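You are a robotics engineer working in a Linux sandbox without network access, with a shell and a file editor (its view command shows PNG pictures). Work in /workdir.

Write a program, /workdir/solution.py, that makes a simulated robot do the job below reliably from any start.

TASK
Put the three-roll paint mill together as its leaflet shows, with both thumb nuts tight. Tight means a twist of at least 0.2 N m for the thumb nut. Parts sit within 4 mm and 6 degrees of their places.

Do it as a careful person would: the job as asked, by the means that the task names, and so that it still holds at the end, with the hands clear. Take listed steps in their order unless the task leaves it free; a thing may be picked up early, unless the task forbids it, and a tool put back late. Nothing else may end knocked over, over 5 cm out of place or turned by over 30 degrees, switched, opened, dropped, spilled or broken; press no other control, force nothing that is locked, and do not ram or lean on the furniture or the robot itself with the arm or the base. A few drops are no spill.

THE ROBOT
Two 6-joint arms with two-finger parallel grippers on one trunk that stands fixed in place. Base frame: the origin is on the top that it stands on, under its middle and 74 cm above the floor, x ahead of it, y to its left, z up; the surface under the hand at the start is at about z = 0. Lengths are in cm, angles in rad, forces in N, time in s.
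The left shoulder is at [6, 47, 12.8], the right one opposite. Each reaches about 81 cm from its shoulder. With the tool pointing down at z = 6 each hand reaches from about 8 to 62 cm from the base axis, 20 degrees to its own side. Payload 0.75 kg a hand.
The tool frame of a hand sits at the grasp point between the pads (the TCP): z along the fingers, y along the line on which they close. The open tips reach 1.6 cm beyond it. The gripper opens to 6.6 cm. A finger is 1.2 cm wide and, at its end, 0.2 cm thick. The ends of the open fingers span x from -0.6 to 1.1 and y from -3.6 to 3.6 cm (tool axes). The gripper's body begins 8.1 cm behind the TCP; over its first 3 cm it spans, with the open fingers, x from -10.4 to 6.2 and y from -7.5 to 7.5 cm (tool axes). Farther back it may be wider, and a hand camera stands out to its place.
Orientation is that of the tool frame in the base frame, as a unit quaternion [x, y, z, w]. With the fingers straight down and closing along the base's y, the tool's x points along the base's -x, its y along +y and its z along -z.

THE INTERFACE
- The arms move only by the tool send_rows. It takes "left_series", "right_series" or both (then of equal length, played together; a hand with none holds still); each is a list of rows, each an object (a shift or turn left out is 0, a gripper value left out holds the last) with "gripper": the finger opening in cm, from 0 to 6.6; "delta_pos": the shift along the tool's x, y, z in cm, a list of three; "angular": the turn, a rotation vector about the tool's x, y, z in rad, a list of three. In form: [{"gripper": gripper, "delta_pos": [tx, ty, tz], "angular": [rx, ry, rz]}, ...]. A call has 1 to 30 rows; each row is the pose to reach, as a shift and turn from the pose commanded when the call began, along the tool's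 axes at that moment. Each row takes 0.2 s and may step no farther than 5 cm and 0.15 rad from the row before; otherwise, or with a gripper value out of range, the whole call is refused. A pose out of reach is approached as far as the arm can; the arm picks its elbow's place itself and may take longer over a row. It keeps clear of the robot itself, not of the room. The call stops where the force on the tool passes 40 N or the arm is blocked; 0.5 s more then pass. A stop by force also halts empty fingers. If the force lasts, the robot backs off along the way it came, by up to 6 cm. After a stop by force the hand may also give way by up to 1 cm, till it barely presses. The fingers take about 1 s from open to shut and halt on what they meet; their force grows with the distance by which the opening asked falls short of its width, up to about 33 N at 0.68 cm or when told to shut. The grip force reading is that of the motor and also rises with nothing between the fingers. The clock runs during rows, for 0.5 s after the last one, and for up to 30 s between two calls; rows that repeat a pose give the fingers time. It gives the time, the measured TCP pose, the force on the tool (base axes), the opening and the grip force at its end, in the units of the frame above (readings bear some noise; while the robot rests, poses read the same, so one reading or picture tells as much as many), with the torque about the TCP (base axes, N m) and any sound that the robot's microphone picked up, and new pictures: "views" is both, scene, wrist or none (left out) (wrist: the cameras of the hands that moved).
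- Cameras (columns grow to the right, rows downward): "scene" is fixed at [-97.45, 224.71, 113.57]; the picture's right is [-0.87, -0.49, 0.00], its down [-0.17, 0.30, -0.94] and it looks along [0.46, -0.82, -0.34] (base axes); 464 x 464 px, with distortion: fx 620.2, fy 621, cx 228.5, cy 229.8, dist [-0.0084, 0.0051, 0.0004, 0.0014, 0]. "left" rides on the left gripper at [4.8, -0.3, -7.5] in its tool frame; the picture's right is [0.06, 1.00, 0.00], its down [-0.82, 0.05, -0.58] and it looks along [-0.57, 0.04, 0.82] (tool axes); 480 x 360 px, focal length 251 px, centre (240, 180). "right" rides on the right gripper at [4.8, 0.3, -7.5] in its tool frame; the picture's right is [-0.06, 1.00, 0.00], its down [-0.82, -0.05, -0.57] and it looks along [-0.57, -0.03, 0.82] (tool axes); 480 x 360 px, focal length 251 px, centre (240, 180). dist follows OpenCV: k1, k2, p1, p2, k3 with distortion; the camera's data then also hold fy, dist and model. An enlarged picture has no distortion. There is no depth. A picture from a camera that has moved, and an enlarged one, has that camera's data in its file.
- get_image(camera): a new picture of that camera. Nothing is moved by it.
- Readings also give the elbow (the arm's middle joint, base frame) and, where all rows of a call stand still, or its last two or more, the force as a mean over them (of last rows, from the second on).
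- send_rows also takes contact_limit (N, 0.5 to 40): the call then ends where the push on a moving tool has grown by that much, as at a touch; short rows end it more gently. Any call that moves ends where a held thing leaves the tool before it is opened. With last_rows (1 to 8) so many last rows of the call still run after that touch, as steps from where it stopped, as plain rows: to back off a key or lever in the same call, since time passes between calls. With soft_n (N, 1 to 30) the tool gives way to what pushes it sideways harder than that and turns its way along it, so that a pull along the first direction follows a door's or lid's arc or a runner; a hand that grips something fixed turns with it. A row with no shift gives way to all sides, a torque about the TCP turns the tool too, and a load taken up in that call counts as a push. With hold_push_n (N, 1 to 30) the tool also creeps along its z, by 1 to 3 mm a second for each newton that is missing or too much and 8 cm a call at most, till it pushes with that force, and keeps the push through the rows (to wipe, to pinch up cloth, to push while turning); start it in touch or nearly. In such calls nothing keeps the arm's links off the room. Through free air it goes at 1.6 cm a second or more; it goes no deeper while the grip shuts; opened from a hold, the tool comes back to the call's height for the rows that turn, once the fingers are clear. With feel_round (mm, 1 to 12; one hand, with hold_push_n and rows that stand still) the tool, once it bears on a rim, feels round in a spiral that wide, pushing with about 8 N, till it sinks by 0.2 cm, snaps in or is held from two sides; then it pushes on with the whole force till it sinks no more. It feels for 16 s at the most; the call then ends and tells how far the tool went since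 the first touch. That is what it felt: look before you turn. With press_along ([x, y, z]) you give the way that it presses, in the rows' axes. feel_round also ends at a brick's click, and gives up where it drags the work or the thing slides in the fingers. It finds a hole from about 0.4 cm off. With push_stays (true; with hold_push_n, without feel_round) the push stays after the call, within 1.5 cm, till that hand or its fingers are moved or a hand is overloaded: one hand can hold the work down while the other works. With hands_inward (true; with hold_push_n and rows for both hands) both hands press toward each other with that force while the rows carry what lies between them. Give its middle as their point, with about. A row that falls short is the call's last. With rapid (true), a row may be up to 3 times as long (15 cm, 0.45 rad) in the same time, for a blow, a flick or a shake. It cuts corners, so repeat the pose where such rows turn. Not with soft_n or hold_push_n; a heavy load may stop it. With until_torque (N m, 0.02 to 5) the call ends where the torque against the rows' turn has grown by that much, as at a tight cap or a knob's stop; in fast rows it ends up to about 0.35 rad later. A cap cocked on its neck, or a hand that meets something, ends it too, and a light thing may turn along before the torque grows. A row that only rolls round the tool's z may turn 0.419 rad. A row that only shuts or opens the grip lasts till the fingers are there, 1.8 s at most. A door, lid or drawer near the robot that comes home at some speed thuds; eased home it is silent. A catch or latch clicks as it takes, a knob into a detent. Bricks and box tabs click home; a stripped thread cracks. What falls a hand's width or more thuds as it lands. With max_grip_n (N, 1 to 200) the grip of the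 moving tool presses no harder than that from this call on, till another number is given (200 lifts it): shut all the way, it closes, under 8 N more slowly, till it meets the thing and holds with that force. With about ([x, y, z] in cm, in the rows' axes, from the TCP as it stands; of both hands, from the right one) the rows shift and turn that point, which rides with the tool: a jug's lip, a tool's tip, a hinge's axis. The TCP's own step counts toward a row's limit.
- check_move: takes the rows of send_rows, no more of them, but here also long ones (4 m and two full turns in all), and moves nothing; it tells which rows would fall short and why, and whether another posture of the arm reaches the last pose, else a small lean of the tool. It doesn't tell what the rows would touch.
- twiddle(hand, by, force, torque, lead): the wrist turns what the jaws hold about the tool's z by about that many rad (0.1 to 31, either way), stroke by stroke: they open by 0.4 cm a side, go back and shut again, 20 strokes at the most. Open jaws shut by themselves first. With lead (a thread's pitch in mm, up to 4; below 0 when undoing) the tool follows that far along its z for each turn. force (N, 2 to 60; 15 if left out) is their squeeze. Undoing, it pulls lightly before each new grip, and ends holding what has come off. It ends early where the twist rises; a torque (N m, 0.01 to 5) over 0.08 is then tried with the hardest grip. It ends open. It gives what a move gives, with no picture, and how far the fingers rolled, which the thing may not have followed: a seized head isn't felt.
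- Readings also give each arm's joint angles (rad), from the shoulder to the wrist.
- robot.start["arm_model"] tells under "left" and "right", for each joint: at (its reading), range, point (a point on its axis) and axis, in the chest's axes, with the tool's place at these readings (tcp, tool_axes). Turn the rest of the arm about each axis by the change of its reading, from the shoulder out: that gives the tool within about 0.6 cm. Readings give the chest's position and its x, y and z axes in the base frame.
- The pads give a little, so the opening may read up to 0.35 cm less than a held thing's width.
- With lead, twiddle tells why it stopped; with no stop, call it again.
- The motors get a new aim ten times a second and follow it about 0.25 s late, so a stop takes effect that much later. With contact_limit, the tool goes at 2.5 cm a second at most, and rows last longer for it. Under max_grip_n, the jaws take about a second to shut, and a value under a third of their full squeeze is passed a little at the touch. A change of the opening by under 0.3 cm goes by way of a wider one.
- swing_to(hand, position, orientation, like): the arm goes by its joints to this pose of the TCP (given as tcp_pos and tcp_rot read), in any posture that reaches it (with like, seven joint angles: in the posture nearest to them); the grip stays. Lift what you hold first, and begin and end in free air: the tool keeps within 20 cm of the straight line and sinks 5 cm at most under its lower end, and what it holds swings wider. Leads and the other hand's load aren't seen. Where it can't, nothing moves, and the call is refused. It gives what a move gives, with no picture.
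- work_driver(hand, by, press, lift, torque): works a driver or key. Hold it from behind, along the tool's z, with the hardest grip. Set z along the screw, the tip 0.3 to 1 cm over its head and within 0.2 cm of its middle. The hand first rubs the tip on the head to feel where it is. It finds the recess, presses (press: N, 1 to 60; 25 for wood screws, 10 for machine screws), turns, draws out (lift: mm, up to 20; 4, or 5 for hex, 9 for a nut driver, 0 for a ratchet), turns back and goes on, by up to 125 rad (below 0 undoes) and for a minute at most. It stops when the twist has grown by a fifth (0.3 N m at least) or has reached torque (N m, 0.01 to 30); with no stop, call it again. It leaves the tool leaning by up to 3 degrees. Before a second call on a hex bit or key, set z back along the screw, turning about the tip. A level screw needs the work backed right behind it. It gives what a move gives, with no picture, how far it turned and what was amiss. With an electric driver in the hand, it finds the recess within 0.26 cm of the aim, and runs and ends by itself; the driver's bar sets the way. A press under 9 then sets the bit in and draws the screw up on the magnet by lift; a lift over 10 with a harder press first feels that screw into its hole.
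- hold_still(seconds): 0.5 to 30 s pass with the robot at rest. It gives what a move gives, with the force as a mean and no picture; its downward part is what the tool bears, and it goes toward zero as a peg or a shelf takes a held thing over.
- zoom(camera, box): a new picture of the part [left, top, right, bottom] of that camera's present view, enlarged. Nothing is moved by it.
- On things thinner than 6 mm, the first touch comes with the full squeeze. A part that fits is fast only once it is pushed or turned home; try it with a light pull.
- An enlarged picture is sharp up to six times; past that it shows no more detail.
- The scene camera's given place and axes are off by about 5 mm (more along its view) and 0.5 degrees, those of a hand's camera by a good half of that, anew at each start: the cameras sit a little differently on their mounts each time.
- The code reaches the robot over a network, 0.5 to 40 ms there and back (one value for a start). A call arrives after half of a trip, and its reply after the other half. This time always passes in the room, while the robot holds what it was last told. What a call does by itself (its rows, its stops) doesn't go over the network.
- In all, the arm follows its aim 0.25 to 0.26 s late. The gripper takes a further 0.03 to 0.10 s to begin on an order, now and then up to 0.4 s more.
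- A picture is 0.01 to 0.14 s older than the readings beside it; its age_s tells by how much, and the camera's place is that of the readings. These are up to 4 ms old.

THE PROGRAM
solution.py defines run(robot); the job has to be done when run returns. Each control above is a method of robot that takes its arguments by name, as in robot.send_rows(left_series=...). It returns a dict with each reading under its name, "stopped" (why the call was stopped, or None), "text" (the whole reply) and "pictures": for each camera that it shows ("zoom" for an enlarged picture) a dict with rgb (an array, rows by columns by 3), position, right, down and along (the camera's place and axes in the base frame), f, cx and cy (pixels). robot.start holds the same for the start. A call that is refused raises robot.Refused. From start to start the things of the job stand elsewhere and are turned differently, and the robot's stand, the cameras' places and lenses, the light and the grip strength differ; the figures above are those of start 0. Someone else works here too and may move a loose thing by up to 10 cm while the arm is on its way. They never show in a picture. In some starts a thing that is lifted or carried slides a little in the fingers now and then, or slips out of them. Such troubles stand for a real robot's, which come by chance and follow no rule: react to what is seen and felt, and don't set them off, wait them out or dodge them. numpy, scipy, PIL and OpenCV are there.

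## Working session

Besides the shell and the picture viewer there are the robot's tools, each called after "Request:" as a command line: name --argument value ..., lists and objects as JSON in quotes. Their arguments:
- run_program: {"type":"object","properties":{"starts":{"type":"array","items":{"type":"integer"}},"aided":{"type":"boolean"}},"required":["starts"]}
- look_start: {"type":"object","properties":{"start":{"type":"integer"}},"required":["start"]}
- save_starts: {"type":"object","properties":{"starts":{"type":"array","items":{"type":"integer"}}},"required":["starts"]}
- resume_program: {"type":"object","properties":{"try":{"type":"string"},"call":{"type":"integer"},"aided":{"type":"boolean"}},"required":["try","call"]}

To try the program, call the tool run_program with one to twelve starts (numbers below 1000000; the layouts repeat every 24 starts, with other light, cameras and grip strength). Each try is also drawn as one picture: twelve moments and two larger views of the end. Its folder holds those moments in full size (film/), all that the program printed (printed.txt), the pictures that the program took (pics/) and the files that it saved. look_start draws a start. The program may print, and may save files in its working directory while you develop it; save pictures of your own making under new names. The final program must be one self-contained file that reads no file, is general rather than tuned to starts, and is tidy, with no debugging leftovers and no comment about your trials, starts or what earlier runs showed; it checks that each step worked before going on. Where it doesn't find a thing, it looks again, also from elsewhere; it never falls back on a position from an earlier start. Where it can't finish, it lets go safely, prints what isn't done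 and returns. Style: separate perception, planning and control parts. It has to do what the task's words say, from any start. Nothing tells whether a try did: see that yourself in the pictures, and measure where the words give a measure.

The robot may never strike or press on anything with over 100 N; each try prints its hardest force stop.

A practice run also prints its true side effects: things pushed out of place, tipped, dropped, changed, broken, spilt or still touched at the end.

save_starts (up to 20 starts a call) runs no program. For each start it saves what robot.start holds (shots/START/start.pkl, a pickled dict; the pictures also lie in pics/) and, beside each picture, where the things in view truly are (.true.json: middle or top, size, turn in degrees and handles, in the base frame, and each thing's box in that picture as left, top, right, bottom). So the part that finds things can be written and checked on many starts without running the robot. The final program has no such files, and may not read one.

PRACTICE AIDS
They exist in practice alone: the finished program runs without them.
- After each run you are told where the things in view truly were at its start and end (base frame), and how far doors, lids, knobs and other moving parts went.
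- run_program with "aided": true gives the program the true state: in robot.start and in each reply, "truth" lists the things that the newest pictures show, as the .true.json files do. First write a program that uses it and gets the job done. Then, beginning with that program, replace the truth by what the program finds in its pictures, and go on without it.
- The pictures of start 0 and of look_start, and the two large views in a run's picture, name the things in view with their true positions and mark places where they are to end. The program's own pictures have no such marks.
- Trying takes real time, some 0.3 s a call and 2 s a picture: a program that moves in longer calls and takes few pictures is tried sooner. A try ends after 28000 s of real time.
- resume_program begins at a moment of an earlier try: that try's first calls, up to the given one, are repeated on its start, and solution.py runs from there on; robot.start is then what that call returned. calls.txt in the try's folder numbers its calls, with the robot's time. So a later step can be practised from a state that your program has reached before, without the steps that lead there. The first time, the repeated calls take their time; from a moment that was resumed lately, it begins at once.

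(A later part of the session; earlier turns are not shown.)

```bash
cd /workdir && cat src/b_solids.py src/c_models.py src/c_parts.py
```

```text
# ======================================================================================
# Models
# ======================================================================================

TABLE, BLUE, BRASS, SHEET, GRANITE, BLACK, WOOD, PAPER, STEEL, HOLE = range(10)
EDGE_STEP = 0.1


class Polyhedron:
    """The convex hull of some corners.  trust is the weight of its edges in a fit."""

    def __init__(self, corners, material, trust=1.0):
        self.corners, self.material, self.trust = np.array(corners, float), material, trust
        planes = []
        for plane in ConvexHull(self.corners).equations:
            if not any(np.allclose(plane, other, atol=1e-6) for other in planes):
                planes.append(plane)
        self.planes = np.array(planes)
        on_plane = np.abs(self.corners @ self.planes[:, :3].T + self.planes[:, 3]) < 1e-6
        self.edges = [(self.corners[i], self.corners[j])
                      for i, j in itertools.combinations(range(len(self.corners)), 2)
                      if (on_plane[i] & on_plane[j]).sum() >= 2]

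    def outline(self):
        return [line_points(a, b) for a, b in self.edges]


class Cylinder:
    """A cylinder along one of the three axes, from lo to hi, through the point `at`."""

    def __init__(self, axis, lo, hi, radius, material, at=(0, 0, 0), trust=1.0):
        self.axis, self.radius, self.material, self.trust = np.eye(3)[axis], radius, material, trust
        self.base = np.array(at, float)
        self.base[axis], self.length = min(lo, hi), abs(hi - lo)
        self.across = np.eye(3)[[(axis + 1) % 3, (axis + 2) % 3]]
        self.corners = np.vstack([p for p, _ in self.outline(16)])
        outward = unit(self.corners[:16] - self.base)
        normals = np.vstack([outward, -self.axis, self.axis])
        self.planes = np.column_stack([normals, -(normals @ self.base) - np.r_[[radius] * 16, 0, self.length]])

    def outline(self, count=None):
        count = count or max(12, int(2 * np.pi * self.radius / EDGE_STEP))
        a = np.arange(count) * 2 * np.pi / count
        out = np.column_stack([np.cos(a), np.sin(a)]) @ self.across
        return [(self.base + end * self.axis + self.radius * out, np.cross(self.axis, out))
                for end in (0, self.length)]

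    def contour(self, eye):
        """The two lines along which an eye at that place sees the side end."""
        out = eye - self.base
        out = out - (out @ self.axis) * self.axis
        cosine = self.radius / (np.linalg.norm(out) + 1e-9)
        if cosine >= 1 or self.length < 2 * EDGE_STEP:
            return []
        out = unit(out)
        side = np.sqrt(1 - cosine ** 2) * np.cross(self.axis, out)
        feet = [self.base + self.radius * (cosine * out + sign * side) for sign in (-1, 1)]
        return [line_points(foot, foot + self.length * self.axis) for foot in feet]


def line_points(a, b):
    """Points along a line and its direction at each."""
    count = max(1, int(np.linalg.norm(b - a) / EDGE_STEP))
    return a + np.outer((np.arange(count) + 0.5) / count, b - a), np.tile(unit(b - a), (count, 1))


def box(xs, ys, zs, material, trust=1.0):
    return Polyhedron(list(itertools.product(xs, ys, zs)), material, trust)


def prism(axis, lo, hi, outline, material, trust=1.0):
    """A convex outline, given in the two other coordinates, drawn out along an axis."""
    return Polyhedron([np.insert(np.array(p, float), axis, end) for p in outline for end in (lo, hi)],
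                      material, trust)


class Shape:
    """A rigid thing made of convex solids: it gives its edges and can be hit by rays."""

    def __init__(self, solids):
        self.solids = solids
        self.corners = np.vstack([s.corners for s in solids])
        self.centre, self.half = (self.corners.max(0) + self.corners.min(0)) / 2, np.ptp(self.corners, axis=0) / 2
        self.radius = np.linalg.norm(self.corners - self.centre, axis=1).max()
        self.fixed_edges = self._gather([(s, s.outline()) for s in solids if s.trust > 0])
        self.planes = np.vstack([s.planes for s in solids])
        self.first_planes = np.cumsum([0] + [len(s.planes) for s in solids[:-1]])

    @staticmethod
    def _gather(lines_of_solids):
        rows = [np.column_stack([p, t, np.full(len(p), s.trust)]) for s, lines in lines_of_solids for p, t in lines]
        return np.vstack(rows) if rows else np.zeros((0, 7))

    def edges(self, eye):
        """Rows of point, direction and trust for all edges and contours, hidden ones too."""
        contours = [(s, s.contour(eye)) for s in self.solids if isinstance(s, Cylinder) and s.trust > 0]
        return np.vstack([self.fixed_edges, self._gather(contours)])

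    def wire(self, spacing):
        """Points along all edges, and along the sides of cylinders, about so far apart."""
        lines = [p for s in self.solids for p, _ in s.outline()]
        lines += [line_points(s.corners[k], s.corners[k + 16])[0]
                  for s in self.solids if isinstance(s, Cylinder) for k in range(0, 16, 2)]
        points = np.vstack([self.corners] + lines)
        return points[np.unique(np.round(points / spacing), axis=0, return_index=True)[1]]

    def distance(self, points, far):
        """How far each point is from the shape at least (below 0 inside); exact only under `far`."""
        distance = (np.abs(points - self.centre) - self.half).max(1)
        near = np.flatnonzero(distance < far)
        if len(near):
            beyond = self.planes[:, :3] @ points[near].T + self.planes[:, 3:]
            distance[near] = np.maximum(distance[near], np.maximum.reduceat(beyond, self.first_planes).min(0))
        return distance

    def cast(self, eye, rays):
        """For each ray the length (in ray lengths) to the first hit, its material and its normal."""
        depth, material, normal = np.full(len(rays), np.inf), np.full(len(rays), TABLE), np.zeros((len(rays), 3))
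        for solid in self.solids:
            hit = _hit_cylinder if isinstance(solid, Cylinder) else _hit_polyhedron
            index, length, facing = hit(solid, eye, rays)
            nearer = length < depth[index]
            index = index[nearer]
            depth[index], material[index], normal[index] = length[nearer], solid.material, facing[nearer]
        return depth, material, normal


def _hit_polyhedron(solid, eye, rays):
    normals = solid.planes[:, :3]
    inside = -(normals @ eye + solid.planes[:, 3])
    front = inside < 0
    if not front.any() or front.all():
        return np.zeros(0, int), np.zeros(0), np.zeros((0, 3))
    nearness = (normals / np.where(np.abs(inside) < 1e-9, 1e-9, inside)[:, None]) @ rays.T
    enter = nearness[front].min(0)
    index = np.flatnonzero(enter > np.maximum(nearness[~front].max(0), 1e-9))
    return index, 1 / enter[index], normals[front][nearness[front][:, index].argmin(0)]


def _hit_cylinder(solid, eye, rays):
    start, flat = solid.across @ (eye - solid.base), rays @ solid.across.T
    a, b = (flat ** 2).sum(1) + 1e-12, flat @ start
    room = b * b - a * (start @ start - solid.radius ** 2)
    index = np.flatnonzero(room > 0)
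    a, b, root = a[index], b[index], np.sqrt(room[index])
    along, height = rays[index] @ solid.axis + 1e-12, (eye - solid.base) @ solid.axis
    caps = np.array([-height / along, (solid.length - height) / along])
    side, cap = (-b - root) / a, caps.min(0)
    enter = np.maximum(side, cap)
    hit = (enter > 0) & (enter < np.minimum((-b + root) / a, caps.max(0)))
    outward = (start + enter[:, None] * flat[index]) @ solid.across / solid.radius
    facing = np.where((side > cap)[:, None], outward, -np.sign(along)[:, None] * solid.axis)
    return index[hit], enter[hit], facing[hit]


# The mill's own axes: the origin is on the bench under the middle slot, x runs from the front
# (chute) to the rear (drive shaft), y to the side away from the crank, z up.
PITCH, SLOT, CHEEK_IN, CHEEK_OUT, CHEEK_TOP, ROLL_HEIGHT = 4.1, 0.645, 4.85, 6.41, 9.62, 7.16
STUD_X, PIN_X, COMB_Y, COMB_TOP = -2.05, 2.265, 5.63, 10.38
DRIVE = np.array([8.0, -8.87, 7.19])
NUT_WIDTH = 2.56
CHUTE_PIN, CHUTE_SLOPE = np.array([-7.035, 0, 5.87]), 29 * DEG


def frame_shape():
    solids = [box((-11.55, 9.86), (-8.49, 8.49), (0, 1), BLUE),
              box((-10.67, -10.24), (-3.1, 3.1), (1, 3.3), BLUE, 0.5),
              Cylinder(1, -3.1, 3.1, 0.22, BLUE, (-10.455, 0, 3.35), 0.5),
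              Cylinder(1, -CHEEK_IN, CHEEK_IN, 0.69, STEEL, DRIVE),
              Cylinder(1, -CHEEK_OUT, -6.76, 0.69, STEEL, DRIVE, 0),
              Cylinder(1, -6.76, -7.66, 1.27, BRASS, DRIVE, 0.2),
              Cylinder(1, -7.66, DRIVE[1], 0.89, STEEL, DRIVE),
              box(DRIVE[0] + np.array([-0.48, 0.48]), (DRIVE[1], -11.06), DRIVE[2] + np.array([-0.48, 0.48]), STEEL, 0.3)]
    stations = [-8.51, -7.48, -6.59, -5.81] + [x + side for x in (-PITCH, 0, PITCH) for side in (-SLOT, SLOT)]
    stations += [5.77, 9.42]
    heights = [7.08, 5.47, 7.08] + [CHEEK_TOP, 6.56] * 3 + [CHEEK_TOP, 8.52]
    for side in (-1, 1):
        solids += [box(xs, (side * CHEEK_IN, side * CHEEK_OUT), (1, top), BLUE)
                   for xs, top in zip(itertools.pairwise(stations), heights)]
        solids += [Cylinder(2, CHEEK_TOP, 11.17, 0.4, STEEL, (STUD_X, side * COMB_Y, 0))]
        solids += [Cylinder(2, 1, 1.45, 0.485, STEEL, (x, side * 7.55, 0), 0.3) for x in (-10.08, 8.8)]
    return Shape(solids)


def roll_shape(left_gear, right_gear):
    """A roll along y.  A gear is (radius, material) or None."""
    solids = [Cylinder(1, -4.5, 4.5, 2.0, GRANITE), Cylinder(1, -4.6, 4.6, 1.89, STEEL)]
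    for side, gear in ((1, left_gear), (-1, right_gear)):
        solids.append(Cylinder(1, side * 4.6, side * (7.7 if gear else 6.6), 0.6, STEEL))
        if gear:
            solids.append(Cylinder(1, side * 6.74, side * 7.53, *gear, trust=0.4))
    return Shape(solids)


def comb_shape():
    return Shape([box((-5.6, 5.6), (-0.8, 0.8), (1.84, 2.6), BLUE),
                  Cylinder(2, 2.6, 3.66, 0.3, STEEL, (PIN_X, 0, 0), 2.0),
                  Cylinder(2, 2.6, 2.61, 0.48, HOLE, (STUD_X, 0, 0), 2.0)]
                 + [box((x - 0.555, x + 0.555), (-0.795, 0.795), (0, 1.84), BRASS) for x in (-PITCH, 0, PITCH)])


def nut_shape():
    return Shape([Cylinder(2, 0.5, 1.5, 1.16, BRASS), Cylinder(2, 0.5, 1.33, 1.25, BRASS, trust=0.4),
                  Cylinder(2, 0, 0.5, 0.8, BRASS, trust=0.3), Cylinder(2, 1.5, 1.51, 0.425, HOLE)])


def hopper_shape():
    wall, length, low, high, top = 0.235, 4.35, 1.49, 2.3, 4.0
    solids = []
    for s in (-1, 1):
        solids += [prism(1, wall - length, length - wall,
                         [(s * low, 0), (s * (low - wall), 0), (s * high, top), (s * (high - wall), top)], SHEET),
                   prism(1, s * (length - wall), s * length, [(-low, 0), (low, 0), (-high, top), (high, top)], SHEET),
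                   box((-0.89, 0.89), (s * length, s * 6.5), (1.13, 1.39), SHEET),
                   Cylinder(2, 1.39, 1.4, 0.4, HOLE, (0, s * COMB_Y, 0))]
    return Shape(solids)


def chute_shape():
    """The origin is on the axis of the pins."""
    solids = [box((-7.0, 0.8), (-4.5, 4.5), (-0.42, -0.11), SHEET)]
    for s in (-1, 1):
        solids += [box((-7.0, 0.39), (s * 4.22, s * 4.5), (-0.11, 1.39), SHEET), Cylinder(1, s * 4.5, s * 6.6, 0.4, STEEL)]
    return Shape(solids)


def crank_shape():
    """The origin is in the hub's inner face; y points toward the mill and the arm hangs down."""
    return Shape([Cylinder(1, -2.0, 0, 1.1, BLUE), box((-0.6, 0.6), (-0.88, -0.21), (-4.97, -0.9), BLUE),
                  Cylinder(1, -4.7, -0.88, 0.77, WOOD, (0, 0, -4.43), 0.4),
                  box((-0.56, 0.56), (-2.01, 0.01), (-0.56, 0.56), HOLE, 0.5)])


def post_shape():
    """The wooden post on which the crank waits, in the crank's axes."""
    return Shape([box((-0.89, 0.89), (0.02, 1.38), (-6.48, 1.5), WOOD), box((-2, 2), (-1.2, 2), (-7.25, -6.48), WOOD)])


FRAME, POST = frame_shape(), post_shape()

# The hand, in the tool's axes.  A finger is given by its sections: z, x from and to, and y from
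# and to, measured outward from the pad.
FULL_OPENING, FINGERTIP, FINGER_MIDDLE = 6.6, 1.6, 0.4
FINGER_SECTIONS = [(FINGERTIP, 0.0, 0.98, -0.03, 0.12), (-2.0, -1.6, 1.58, 0.46, 2.07), (-3.3, -2.2, 2.3, 0.6, 2.8),
                   (-4.7, -2.8, 2.8, 0.75, 3.0), (-7.3, -2.4, 2.2, 0.9, 3.0)]
HAND_BODY = Shape([box((-2.4, 3.3), (-7.6, 7.6), (-10, -7.2), BLACK), box((3.3, 6.2), (-1.3, 1.3), (-9.6, -7.3), BLACK),
                   box((-10.5, -3), (-2.8, 2.8), (-14.2, -9.2), BLACK), box((-3.2, 3), (-3, 3), (-20, -10), BLACK)])


@functools.lru_cache(None)
def finger_shape(opening):
    solids = []
    for side in (-1, 1):
        rings = [[(x, side * (opening / 2 + y), z) for x in (x0, x1) for y in (y0, y1)]
                 for z, x0, x1, y0, y1 in FINGER_SECTIONS]
        solids += [Polyhedron(a + b, BLACK, trust=float(a is rings[0])) for a, b in itertools.pairwise(rings)]
    return Shape(solids)


@functools.lru_cache(None)
def hand_points(opening):
    """Points on the fingers and the gripper's body, for collision checks.  The fingers' shape is
    generous, for masking them in pictures; they are a tenth slimmer."""
    fingers = finger_shape(opening)
    fine, coarse = fingers.wire(0.45), fingers.wire(1.2)
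    points = np.vstack([fine[fine[:, 2] > -2], coarse[coarse[:, 2] <= -2]])
    points[:, 1] = 0.9 * points[:, 1] + 0.05 * opening * np.sign(points[:, 1])
    return np.vstack([points, HAND_BODY.wire(2.0)])
DOWN = np.diag([-1.0, 1.0, -1.0])


SLIDES, LIFTS, MOUNTS = range(3)


class Grip:
    """A way to hold a part.

    tool    the tool's pose in the part's axes
    width   what the fingers hold between them
    use     whether it only slides the part, also lifts it, or also mounts it
    spare   how much wider the fingers may be open
    droop   how far the part's far end may sink
    """

    def __init__(self, tool, width, cost=0.0, use=MOUNTS, spare=2.0, droop=0.0):
        self.tool, self.width, self.cost, self.use, self.spare, self.droop = tool, width, cost, use, spare, droop


def pinch(point, closing, approach, depth, width, lean=0.0, cost=0.0, **more):
    """A grip in which the fingertips reach `depth` past a point, and lean about the line on which they close."""
    axes = np.column_stack([np.cross(closing, approach), closing, approach]) @ rot(Y * lean)
    return Grip(pose(point, axes) @ pose((-FINGER_MIDDLE, 0, depth - FINGERTIP)), width, cost + abs(lean), **more)


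class Kind:
    """A kind of part.

    seats     its places in the mill, in the order of the leaflet
    turns     the turns that leave it as it is
    grips     the ways to hold it
    way_in    from where it is pushed to its seat, in the mill's axes
    fall      how far above its seat it may be let go
    detour    the shifts from its seat by which it comes there, if not from straight above
    """

    def __init__(self, name, shape, seats, turns, grips, way_in, fall=0.0, detour=()):
        self.name, self.shape, self.seats, self.turns, self.grips = name, shape, seats, turns, list(grips)
        self.way_in, self.fall, self.detour, self.points = np.array(way_in, float), fall, detour, shape.wire(0.8)
        self.matters = 1 - np.abs(unit(rotvec(turns[1][:3, :3]))) if len(turns) > 2 else np.ones(3)


def turns_about(axis, degrees):
    return [pose(rotation=rot(axis * angle * DEG)) for angle in degrees]


SIDES, LEANS = (-1, 1), np.array([0, -15, 15, -30, 30]) * DEG


def roll_grips(left_gear, right_gear, balance):
    """A roll is held round its body.  Where the fingers can't get round that, it is lifted by the
    faces of a gear, or slid by a spindle."""
    for turn, side in itertools.product(turns_about(Y, (0, -15, 15, -30, 30)), SIDES):
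        across, down, cost = turn[:3, 0] * side, -turn[:3, 2], 1.5 * abs(turn[0, 2])
        for lean in (0, -15, 15, -28, 28, -38, 38):
            yield pinch(Y * balance, across, down, 0.7, 4.0, lean * DEG, cost)
        for end, gear in zip(SIDES, (right_gear, left_gear)):
            for lean in LEANS[:3]:
                yield pinch(Y * end * 2.8, across, down, 0.7, 4.0, lean, cost + 1.0, use=LIFTS)
            for aside in (0, -1.2, 1.2) if gear else ():
                yield pinch(apply(turn, (aside, end * 7.135, 0)), Y * side, down, 0.4 if aside else -0.7, 0.79, 0.0,
                            cost + 1.5, use=LIFTS if aside or gear[0] > 2 else SLIDES, spare=1.0, droop=2.0)
            for lean in (15, 30):
                yield pinch(Y * end * (7.135 if gear else 5.95), across, down, 0.5, 2 * gear[0] if gear else 1.2,
                            -lean * side * end * DEG, cost, use=SLIDES)


def comb_grips():
    for side, lean in itertools.product(SIDES, LEANS):
        for x in (2.1, -2.05):
            yield pinch((x, 0, 2.25), Y * side, -Z, 0.38, 1.6, lean, 0.5 * (side * x < 0) + 0.6 * (x > 0))
        for x in (-4.1, 0, 4.1):
            yield pinch((x, 0, 2.25), Y * side, -Z, 0.8, 1.6, lean, 0.2 * abs(x), use=LIFTS)


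def nut_grips():
    for turn, lean in itertools.product(turns_about(Z, range(0, 360, 30)), (0, -20, 20, -40, 40)):
        yield pinch((0, 0, 1.0), turn[:3, 1], -Z, 0.7 - abs(lean) / 200, NUT_WIDTH, lean * DEG,
                    use=LIFTS if lean else MOUNTS)


def hopper_grips():
    """Across its top, or else by one wall."""
    for side, lean in itertools.product(SIDES, LEANS):
        yield pinch((0, side * 1.5, 3.9), X * side, -Z, 0.8, 4.6, lean)
        for wall in SIDES:
            slope = rot(Y * wall * 0.2)
            yield pinch((0, wall * 4.23, 3.5), Y * side, -Z, 0.5, 0.24, lean, 1.0)
            yield pinch((wall * 2.08, 0, 3.5), slope[:, 0] * side, -slope[:, 2], 0.5, 0.23, lean, 1.0, use=LIFTS, spare=1.4)


def chute_grips():
    for side, lean, wall, x in itertools.product(SIDES, LEANS, SIDES, (-3.8, -6, -1.2)):
        yield pinch((x, wall * 4.36, 0.7), Y * side, -Z, 0.5, 0.28, lean, 0.2 * abs(x + 3.8), use=MOUNTS if x == -3.8 else LIFTS)


def crank_grips():
    for side, lean in itertools.product(SIDES, LEANS[:3]):
        yield pinch((0, -1.0, 0), X * side, -Z, 0.6, 2.2, lean, 0.5 * (side < 0))


def roll_kind(name, left_gear, right_gear, slot, balance):
    return Kind(name, roll_shape(left_gear, right_gear), [pose((slot * PITCH, 0, ROLL_HEIGHT))],
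                turns_about(Y, (0, -15, 15, -30, 30)), roll_grips(left_gear, right_gear, balance), (0, 0, 6.2), 1.9)


TWO_GEAR_ROLL = roll_kind("two-gear roll", (2.72, BLACK), (1.46, BRASS), 0, 0.4)
BRASS_GEAR_ROLL = roll_kind("brass-gear roll", None, (2.72, BRASS), 1, -0.7)
BLACK_GEAR_ROLL = roll_kind("black-gear roll", (1.46, BLACK), None, -1, 0.3)
COMB = Kind("bearing comb", comb_shape(), [pose((0, y, COMB_TOP - 2.6)) for y in (COMB_Y, -COMB_Y)], [pose()],
            comb_grips(), (0, 0, 2.6), 0.5)
NUT = Kind("thumb nut", nut_shape(), [pose((STUD_X, y, COMB_TOP)) for y in (COMB_Y, -COMB_Y)],
           turns_about(Z, range(0, 360, 30)), nut_grips(), (0, 0, 1.6))
HOPPER = Kind("hopper", hopper_shape(), [pose((PIN_X, 0, COMB_TOP - 1.14))], turns_about(Z, (0, 180)),
              hopper_grips(), (0, 0, 2.0))
CHUTE = Kind("apron chute", chute_shape(), [pose(CHUTE_PIN, rot(-Y * CHUTE_SLOPE))], [pose()], chute_grips(), (0, 0, 3.3))
CRANK = Kind("crank", crank_shape(), [pose(DRIVE)], [pose()], crank_grips(), (0, -2.9, 0),
             detour=[(0, 5, 10), (0, -4.4, 10), (0, -4.4, 0)])
ROLLS = [TWO_GEAR_ROLL, BRASS_GEAR_ROLL, BLACK_GEAR_ROLL]
LEAFLET_ORDER = [*ROLLS, COMB, NUT, HOPPER, CHUTE, CRANK]

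# What else the arms must keep off: the robot's own mast and arm bases, and the walls of the room's
# corner, which are given in the mill's axes.
TRUNK = Shape([Cylinder(2, 0, 8.5, 4.7, BLACK),
               Polyhedron([(x + dx, y, z) for x, z in ((0, 8), (-16, 60)) for dx in (-2.5, 2.5) for y in (-2.5, 2.5)],
                          BLACK)])
ARM_BASE = Shape([Cylinder(2, -12.8, -11.8, 10.5, BLACK), Cylinder(2, -11.8, 4, 6.8, BLACK),
                  box((-19, 0), (-5.5, 5.5), (-12.8, -4.5), BLACK)])
WALLS = Shape([box((-200, 200), (-100, -60.5), (0, 200), TABLE), box((43, 100), (-200, 200), (0, 200), TABLE)])

# The leaflet leans back from its foot, which runs along y, and stands on a flap.
BOARD = Shape([prism(1, -21, 21, [(0, 0), (13.3, 26.5), (13.6, 26.5), (0.3, 0)], PAPER)])
LEAFLET = Shape([prism(1, -21, 21, [(0, 0), (13.3, 26.5), (19.3, 0)], PAPER)])
CRANK_ON_POST = Shape(CRANK.shape.solids + POST.solids)
```

```bash
cd /workdir && cat src/f_planning.py src/fa_grasps.py
```

```text
# ======================================================================================
# Planning: what stands where, and ways round it
# ======================================================================================


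class Thing:
    """A part: loose at `place`, in the mill at `seat` (in the mill's axes), or in a hand."""

    def __init__(self, kind, place):
        self.kind, self.place, self.seat, self.held = kind, place, None, False

    @property
    def centre(self):
        return apply(self.place, self.kind.shape.centre)


class World:
    """What is known of the bench."""

    def __init__(self, calibration):
        self.calibration, self.things = calibration, []
        self.frame_found, self.post, self.leaflet, self.clutter, self.tries = False, None, None, None, []
        self.robot = [(TRUNK, pose())] + [(ARM_BASE, pose(k.shoulder)) for k in calibration.linkages.values()]

    def place_of(self, thing):
        return thing.place if thing.seat is None else self.calibration.frame() @ thing.seat

    def grounded(self, kind, place):
        """A part's pose, raised if it would be sunk in the bench or in the frame's foot."""
        points = apply(inv(self.calibration.frame()) @ place, kind.points)
        foot = FRAME.solids[0].corners
        over_foot = ((points > foot.min(0) + 0.5) & (points < foot.max(0) - 0.5))[:, :2].all(1)
        return shifted(place, max(0, (over_foot * foot[:, 2].max() - points[:, 2]).max()) * Z)

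    def tried(self, arm, tool):
        """How often an arm has tried to take or put a part with its tool about there."""
        return sum(other is arm and np.less(gap(tool, place), (2.0, 0.3)).all() for other, place in self.tries)

    def loose(self, kind=None):
        return [t for t in self.things if t.seat is None and not t.held and kind in (None, t.kind)]

    def seated_at(self, seat):
        return next((t for t in self.things if t.seat is not None and gap(t.seat, seat)[0] < 0.5), None)

    def scene(self, without=()):
        """The shapes and poses of all known things that are not in a hand."""
        scene = [(t.kind.shape, self.place_of(t)) for t in self.things if not t.held and t not in without]
        fixed = [(FRAME, self.calibration.frame() if self.frame_found else None), (POST, self.post), (LEAFLET, self.leaflet)]
        return scene + [(shape, place) for shape, place in fixed if place is not None and shape not in without] + self.robot

    def obstacles(self, without=()):
        """The scene and the walls.  Till the leaflet is found, all of the bench's rear is avoided."""
        rear = [(LEAFLET, pose((46, y, 0))) for y in (-21, 21)] if self.leaflet is None else []
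        return self.scene(without) + rear + [(WALLS, self.calibration.frame())] * self.frame_found


class Room:
    """Tells how much room one arm has, with the other arm at `beside`, or else parked."""

    LINK_RADII = np.array([4.0, 4.0, 4.5, 6.0] + [4.0] * 8)
    FOOT_GUARD = 13.0  # the robot lets no hand come nearer than this to the foot of an arm
    FAR = 4.0

    def __init__(self, world, arm, opening=None, load=None, without=(), beside=None):
        """load is the points of a held part, in the tool's axes."""
        self.linkage, self.clutter = arm.linkage, world.clutter
        self.obstacles = [(shape, inv(place), apply(place, shape.centre)) for shape, place in world.obstacles(without)]
        self.hand = hand_points(round(arm.opening if opening is None else opening, 1))
        self.points = self.hand if load is None else np.vstack([self.hand, load])
        self.feet = np.array([[*one.linkage.shoulder[:2], 2.0] for one in (arm, arm.other)])
        _, _, wrist, tool = chain = arm.other.linkage.chain(arm.other.parking if beside is None else beside)
        self.other = np.vstack([self.link_points(arm.other.linkage, *chain[:3]),
                                apply(tool, HAND_BODY.corners), np.linspace(wrist, tool[:3, 3], 5)])

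    @staticmethod
    def link_points(linkage, corner, elbow, wrist):
        return np.vstack([np.linspace(linkage.shoulder, corner, 7)[3:], np.linspace(elbow, wrist, 8)])

    def __call__(self, joints):
        corner, elbow, wrist, tool = self.linkage.chain(joints)
        links, carried = self.link_points(self.linkage, corner, elbow, wrist), apply(tool, self.points)
        room = min(cdist(carried, links[:4]).min() - self.LINK_RADII[0],
                   cdist(carried[:len(self.hand)], self.feet).min() - self.FOOT_GUARD)
        return min(room, self.around(np.vstack([carried, links]), np.r_[np.zeros(len(carried)), self.LINK_RADII]))

    def of_hand(self, tool):
        return self.around(apply(tool, self.points), np.zeros(len(self.points)))

    def around(self, points, radius):
        """The room round some balls."""
        room = min(self.FAR, points[:, 2].min(), (cdist(points, self.other).min(1) - radius).min() - self.LINK_RADII[0])
        for shape, inward, centre in self.obstacles:
            near = np.flatnonzero(((points - centre) ** 2).sum(1) < (shape.radius + radius + room) ** 2)
            if len(near):
                distance = shape.distance(apply(inward, points[near]), radius[near] + room)
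                room = min(room, (distance - radius[near]).min())
        return room if self.clutter is None else min(room, (self.clutter.distance(points) - radius).min())


JOINT_REACH = np.array([55, 55, 45, 20, 20, 12])


def joint_distance(a, b):
    """About how far a point of the arm moves at most between two joint vectors."""
    return np.linalg.norm((b - a) * JOINT_REACH, axis=-1)


def joint_line(a, b, stride):
    """Joint vectors from a (left out) to b, a stride apart at most."""
    return np.linspace(a, b, 1 + max(1, int(np.ceil(joint_distance(a, b) / stride))))[1:]


def grow_trees(start, goal, allowed, draws):
    """A path of allowed joint vectors, from two trees that grow toward the draws and each other, or None."""
    def grow(tree, aim, most):
        path = min(tree, key=lambda path: joint_distance(path[-1], aim))
        for joints in joint_line(path[-1], aim, 1.5)[:most]:
            if not allowed(joints):
                break
            path = path + [joints]
        tree.append(path)
        return path

    trees = [[start]], [[goal]]
    for turn, draw in enumerate(draws):
        first = grow(trees[turn % 2], draw, 10)
        second = grow(trees[1 - turn % 2], first[-1], None)
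        if joint_distance(first[-1], second[-1]) < 1e-6:
            return second + first[::-1] if turn % 2 else first + second[::-1]
    return None


def plan_route(room, start, goal):
    """Waypoints from start to goal in joint space, with as wide a berth as can be found, or None."""
    ends, random = [(q, room(q) - 0.2) for q in (start, goal)], np.random.default_rng(0)

    def allowed(joints):
        needed = min([margin] + [least + 0.12 * margin * joint_distance(joints, end) for end, least in ends])
        return room(joints) > needed

    def draws(count):
        yield goal
        for scatter in np.linspace(0.15, 0.9, count):
            joints = start + random.uniform(-0.1, 1.1) * (goal - start)
            joints += scatter * random.normal(size=6) * [0.5, 0.5, 0.7, 0.3, 0.7, 0.5]
            if joints[4] > 0 and room.linkage.solve(room.linkage.tool(joints), 0.05) is not None:
                yield joints

    for margin, count in ((2.0, 200), (1.0, 300), (0.4, 600)):
        path, route = grow_trees(start, goal, allowed, draws(count)), [start]
        while path:
            k = next((k for k in range(len(path) - 1, 0, -3) if all(map(allowed, joint_line(route[-1], path[k], 1.5)))), 0)
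            route, path = route + [path[k]], path[k + 1:]
        if len(route) > 1:
            return route[1:]
    return None


SIGHT_LINE = unit([-0.3, 0, 1])


def plan_viewpoint(room, mount, point, distance, spin=0.0, lean=0.0):
    """Joints from which the hand's camera has a point above the fingertips in its picture.

    The tool is to lean outward from the shoulder and spin about its own axis about as much as asked."""
    away = point - room.linkage.shoulder
    outward, choices = np.arctan2(away[1], away[0]), []
    for tilt, toward, turn, scale in itertools.product((0, -0.3, 0.3, 0.55, 0.8), (0, -0.9, 0.9),
                                                       np.arange(-2.4, 2.5, 0.4), (1, 1.25)):
        axes = rot(Z * (outward + toward)) @ rot(-Y * tilt) @ rot(Z * (turn - toward)) @ DOWN
        cost = abs(turn - spin) + 3 * abs(tilt - lean) + abs(toward) + 5 * (scale - 1)
        choices.append((cost, pose(point - axes @ (mount[:3, 3] + scale * distance * SIGHT_LINE), axes)))
    for _, tool in sorted(choices, key=lambda choice: choice[0]):
        joints = room.linkage.solve(tool, 0.1)
        if joints is not None and room(joints) > 3.0:
            return joints
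    return None
# ======================================================================================
# Planning: how to take a part and where to put it
# ======================================================================================

HOVER, RETREAT, RELEASE, SKIM = 6.0, 3.5, 0.5, 0.5


def slant(tool):
    return np.arccos(np.clip(-tool[2, 2], -1, 1))


def line_room(room, start, end, count=4):
    """The least room on a straight move; far below zero where it is out of reach."""
    path = [room.linkage.solve(between(start, end, share), 0.06) for share in np.linspace(0, 1, count)]
    return -9.0 if any(joints is None for joints in path) else min(map(room, path))


class Take:
    """How an arm takes a part: the grip, the opening on the way in, and the shifts that lead out."""

    def __init__(self, arm, grip, opening, way_out, cost):
        self.arm, self.grip, self.opening, self.way_out, self.cost = arm, grip, opening, way_out, cost


class Transfer:
    """A take, and where the part goes: to a seat, short of which it is let go if the fingers have
    no room there, or else to a place on the bench."""

    def __init__(self, take, seat=None, short=0.0, place=None):
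        self.take, self.seat, self.short, self.place = take, seat, short, place


def ways_out(world, thing):
    """Ways to lift a part, the simplest first.  One that lies under something is first drawn aside."""
    pegs = [world.post, world.calibration.frame() @ CRANK.seats[0]]
    if thing.kind is CRANK and any(peg is not None and gap(thing.place, peg)[0] < 2.5 for peg in pegs):
        off = thing.place[:3, :3] @ CRANK.way_in
        return [[off, off + 5 * Z]]
    sides = [length * rot(Z * (heading(thing.place) + angle))[:, 0]
             for length in (1.5, 3, 4.5) for angle in np.arange(8) * np.pi / 4]
    return ([[height * Z] for height in (5, 8, 11, 14)]
            + [[side + 0.3 * Z, side + height * Z] for side in sides for height in (5, 13)])


def plan_way_out(world, arm, thing, grip):
    tool = thing.place @ grip.tool
    room = Room(world, arm, grip.width, apply(inv(grip.tool), thing.kind.points), [thing])
    least = min(0, line_room(room, tool, tool, 1)) - 0.15
    for clear, way in itertools.product((1.2, 0.4), ways_out(world, thing)):
        poses = [tool] + [shifted(tool, shift) for shift in way]
        if line_room(room, poses[-1], poses[-1], 1) > clear + grip.droop and all(
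                line_room(room, a, b, 2 + int(gap(a, b)[0] / 0.8)) > least for a, b in itertools.pairwise(poses)):
            return way
    return None


def plan_take(world, arm, thing, grip, lifting=True):
    """How an arm can take a part with a grip, or None.  A lack of room adds to the cost."""
    tool = thing.place @ grip.tool
    shut = line_room(Room(world, arm, grip.width, without=[thing]), tool, tool, 1)
    choices = []
    for spare in (spare for spare in (2.0, 1.4, 0.9) if spare <= grip.spare and shut > -0.1):
        opening = min(FULL_OPENING, grip.width + spare)
        least = min(shut, line_room(Room(world, arm, opening, without=[thing]), tool, tool @ pose(-Z * HOVER), 6))
        if least > -0.1:
            choices.append((2 * max(0, 0.5 - least) + 10 * max(0, 0.05 - least) + 0.3 * (2.0 - spare), opening))
        if least >= min(shut, 0.5):
            break
    way_out = choices and (plan_way_out(world, arm, thing, grip) if lifting else [SKIM * Z])
    if not way_out:
        return None
    cost, opening = min(choices)
    return Take(arm, grip, opening, way_out, cost + 0.3 * (len(way_out) - 1) + world.tried(arm, tool))


def plan_put(world, arm, thing, grip, seat):
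    """How far short of a seat the part has to be let go; None if the hand can't put it there."""
    frame, kind = world.calibration.frame(), thing.kind
    tool, way = frame @ seat @ grip.tool, frame[:3, :3] @ kind.way_in
    room = Room(world, arm, grip.width + RELEASE, without=[thing])
    for short in np.arange(0, kind.fall + 0.01, 0.1):
        end = shifted(tool, short * unit(way))
        if line_room(room, end, end, 1) > -0.05:
            least = min(line_room(room, end, shifted(tool, way + 1.5 * Z), 5), line_room(room, end, end @ pose(-Z * RETREAT)))
            return short if least > -0.05 else None
    return None


def plan_transfer(world, arms, thing, seat, limit=np.inf):
    """The cheapest way for one hand to take a part and put it in a seat, or None."""
    kind, choices = thing.kind, []
    for arm, grip in itertools.product(arms, kind.grips):
        take = thing.place @ grip.tool
        if grip.use == MOUNTS and slant(take) < 1.0 and arm.linkage.solve(take, 0.06) is not None:
            for turn in kind.turns:
                put = world.calibration.frame() @ seat @ turn @ grip.tool
                joints = arm.linkage.solve(put, 0.06)
                if joints is not None:
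                    strain = 0.05 * abs(joints[5]) + 2 * max(0, 0.9 - joints[2]) + 0.5 * world.tried(arm, put)
                    choices.append((grip.cost + slant(take) + slant(put) + strain, arm, grip, seat @ turn))
    best, takes = None, {}
    for cost, arm, grip, turned in sorted(choices, key=lambda choice: choice[0]):
        if cost >= limit:
            break
        if (arm, grip) not in takes:
            takes[arm, grip] = plan_take(world, arm, thing, grip)
        take = takes[arm, grip]
        short = plan_put(world, arm, thing, grip, turned) if take and cost + take.cost < limit else None
        if short is not None and cost + take.cost + 0.5 * short < limit:
            best, limit = Transfer(take, turned, short), cost + take.cost + 0.5 * short
    return best


def free_places(world, thing, arms):
    """Poses in which a part can rest on the bench, the handiest for these arms and roomiest first."""
    shape, frame = thing.kind.shape, world.calibration.frame()
    cells = np.stack(np.meshgrid(np.arange(-4, 72), np.arange(-70, 44), [1.5], indexing="ij"), -1).reshape(76, 114, 3)
    points = cells.reshape(-1, 3)
    free = np.min([points[:, 0] - 2, world.clutter.distance(points) - 1.5]
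                  + [other.distance(apply(inv(place), points), 5) for other, place in world.obstacles([thing])]
                  + [kind.shape.distance(apply(inv(frame @ kind.seats[0]), points + 2 * Z), 5) for kind in (CHUTE, CRANK)],
                  axis=0).reshape(cells.shape[:2])
    spots = cells[12:-12:2, 12:-12:2].reshape(-1, 3) * [1, 1, 0]
    stretch = np.max([np.abs(np.linalg.norm(spots - arm.linkage.shoulder * [1, 1, 0], axis=1) - 36) for arm in arms], axis=0)
    choices = []
    for yaw in np.arange(12) * np.pi / 6:
        rest = pose(rotation=rot(Z * yaw)) @ resting(shape)
        index = np.round(spots[:, None] + apply(rest, thing.kind.points) - cells[0, 0]).astype(int)
        room = free[index[..., 0], index[..., 1]].min(1)
        choices += [(max(stretch[k], 12) - 3 * min(room[k], 4), shifted(rest, spots[k])) for k in np.flatnonzero(room > 1.5)]
    return [place for _, place in sorted(choices, key=lambda choice: choice[0])]


def plan_set_down(world, arms, thing, seat, takes):
    """A place on the bench to which one of these takes can bring a part, and from which it can be mounted."""
    takers = {take.arm for take in takes}
    mounter = min(arms, key=lambda arm: np.linalg.norm(arm.linkage.shoulder - (world.calibration.frame() @ seat)[:3, 3]))
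    rooms = [Room(world, take.arm, take.grip.width + RELEASE, without=[thing]) for take in takes]
    before, tried = thing.place, 0
    for place in free_places(world, thing, {mounter} if mounter in takers else takers | {mounter})[:600]:
        for take, room in zip(takes, rooms):
            tool = place @ take.grip.tool
            if tried < 25 and slant(tool) < 0.9 and line_room(room, tool, tool @ pose(-Z * HOVER)) > 0.1:
                thing.place, tried = place, tried + 1
                onward = plan_transfer(world, arms, thing, seat, 1.5 + 0.15 * tried)
                thing.place = before
                if onward:
                    return Transfer(take, place=place)
                break
    return None


def handy_takes(world, arms, thing, lifting=True):
    """The best few takes of a part, with any grip."""
    choices = [(grip.cost + slant(thing.place @ grip.tool), arm, grip) for arm in arms for grip in thing.kind.grips
               if grip.use >= lifting and slant(thing.place @ grip.tool) < 1.0
               and arm.linkage.solve(thing.place @ grip.tool, 0.06) is not None]
    takes = []
    for cost, arm, grip in sorted(choices, key=lambda choice: choice[0]):
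        take = len(takes) < 8 and plan_take(world, arm, thing, grip, lifting)
        if take:
            take.cost += cost
            takes.append(take)
    takes.sort(key=lambda take: take.cost)
    return [take for take in takes if take.cost < takes[0].cost + 0.8]


def plan_relay(world, arms, thing, seat):
    """How to carry a part to a better place on the bench, or None."""
    takes = handy_takes(world, arms, thing)
    return plan_set_down(world, arms, thing, seat, takes) if takes else None


def plan_slide(world, arms, thing):
    """How to slide a part a little way, to where it can be lifted, or None."""
    takes, before, middle = handy_takes(world, arms, thing, False), thing.place, pose(thing.centre)
    rooms = [Room(world, take.arm, take.opening, apply(inv(take.grip.tool), thing.kind.points), [thing]) for take in takes]
    best, limit = None, 4.0
    for length, way, yaw in itertools.product((2, 3.5, 5), np.arange(8) * np.pi / 4, LEANS):
        place = shifted(middle @ pose(rotation=rot(Z * yaw)) @ inv(middle) @ before, length * rot(Z * way)[:, 0])
        for take, room in zip(takes, rooms):
            start, end = (shifted(one, 2 * SKIM * Z) @ take.grip.tool for one in (before, place))
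            if line_room(room, start, end, 6) > min(0.2, line_room(room, start, start, 1) - 0.1) \
                    and line_room(room, end, end, 1) > 0.3:
                thing.place = place
                cost = min([onward.cost for onward in handy_takes(world, arms, thing)], default=np.inf)
                thing.place = before
                if cost + 0.1 * length + abs(yaw) < limit:
                    best, limit = Transfer(take, place=place), cost + 0.1 * length + abs(yaw)
                break
        if limit < 0.1 * length + 1.5:
            break
    return best


def on_frame(world, thing):
    """Whether a loose part lies in the mill's frame, where the rolls would shut it in."""
    return (np.abs(apply(inv(world.calibration.frame()), thing.centre) - FRAME.centre)[:2] < FRAME.half[:2] - 1).all()


def plan_twist(linkage, axis, hold, roll):
    """The joints that have the tool at `hold` in these axes, turned about their z till the wrist has this roll."""
    angle = 0.0
    for _ in range(3):
        joints = linkage.solve(axis @ pose(rotation=rot(Z * angle)) @ hold, roll_free=True)
        if joints is None:
            raise Trouble("the stud is out of the arm's reach")
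        angle += joints[5] - roll
    return joints
```

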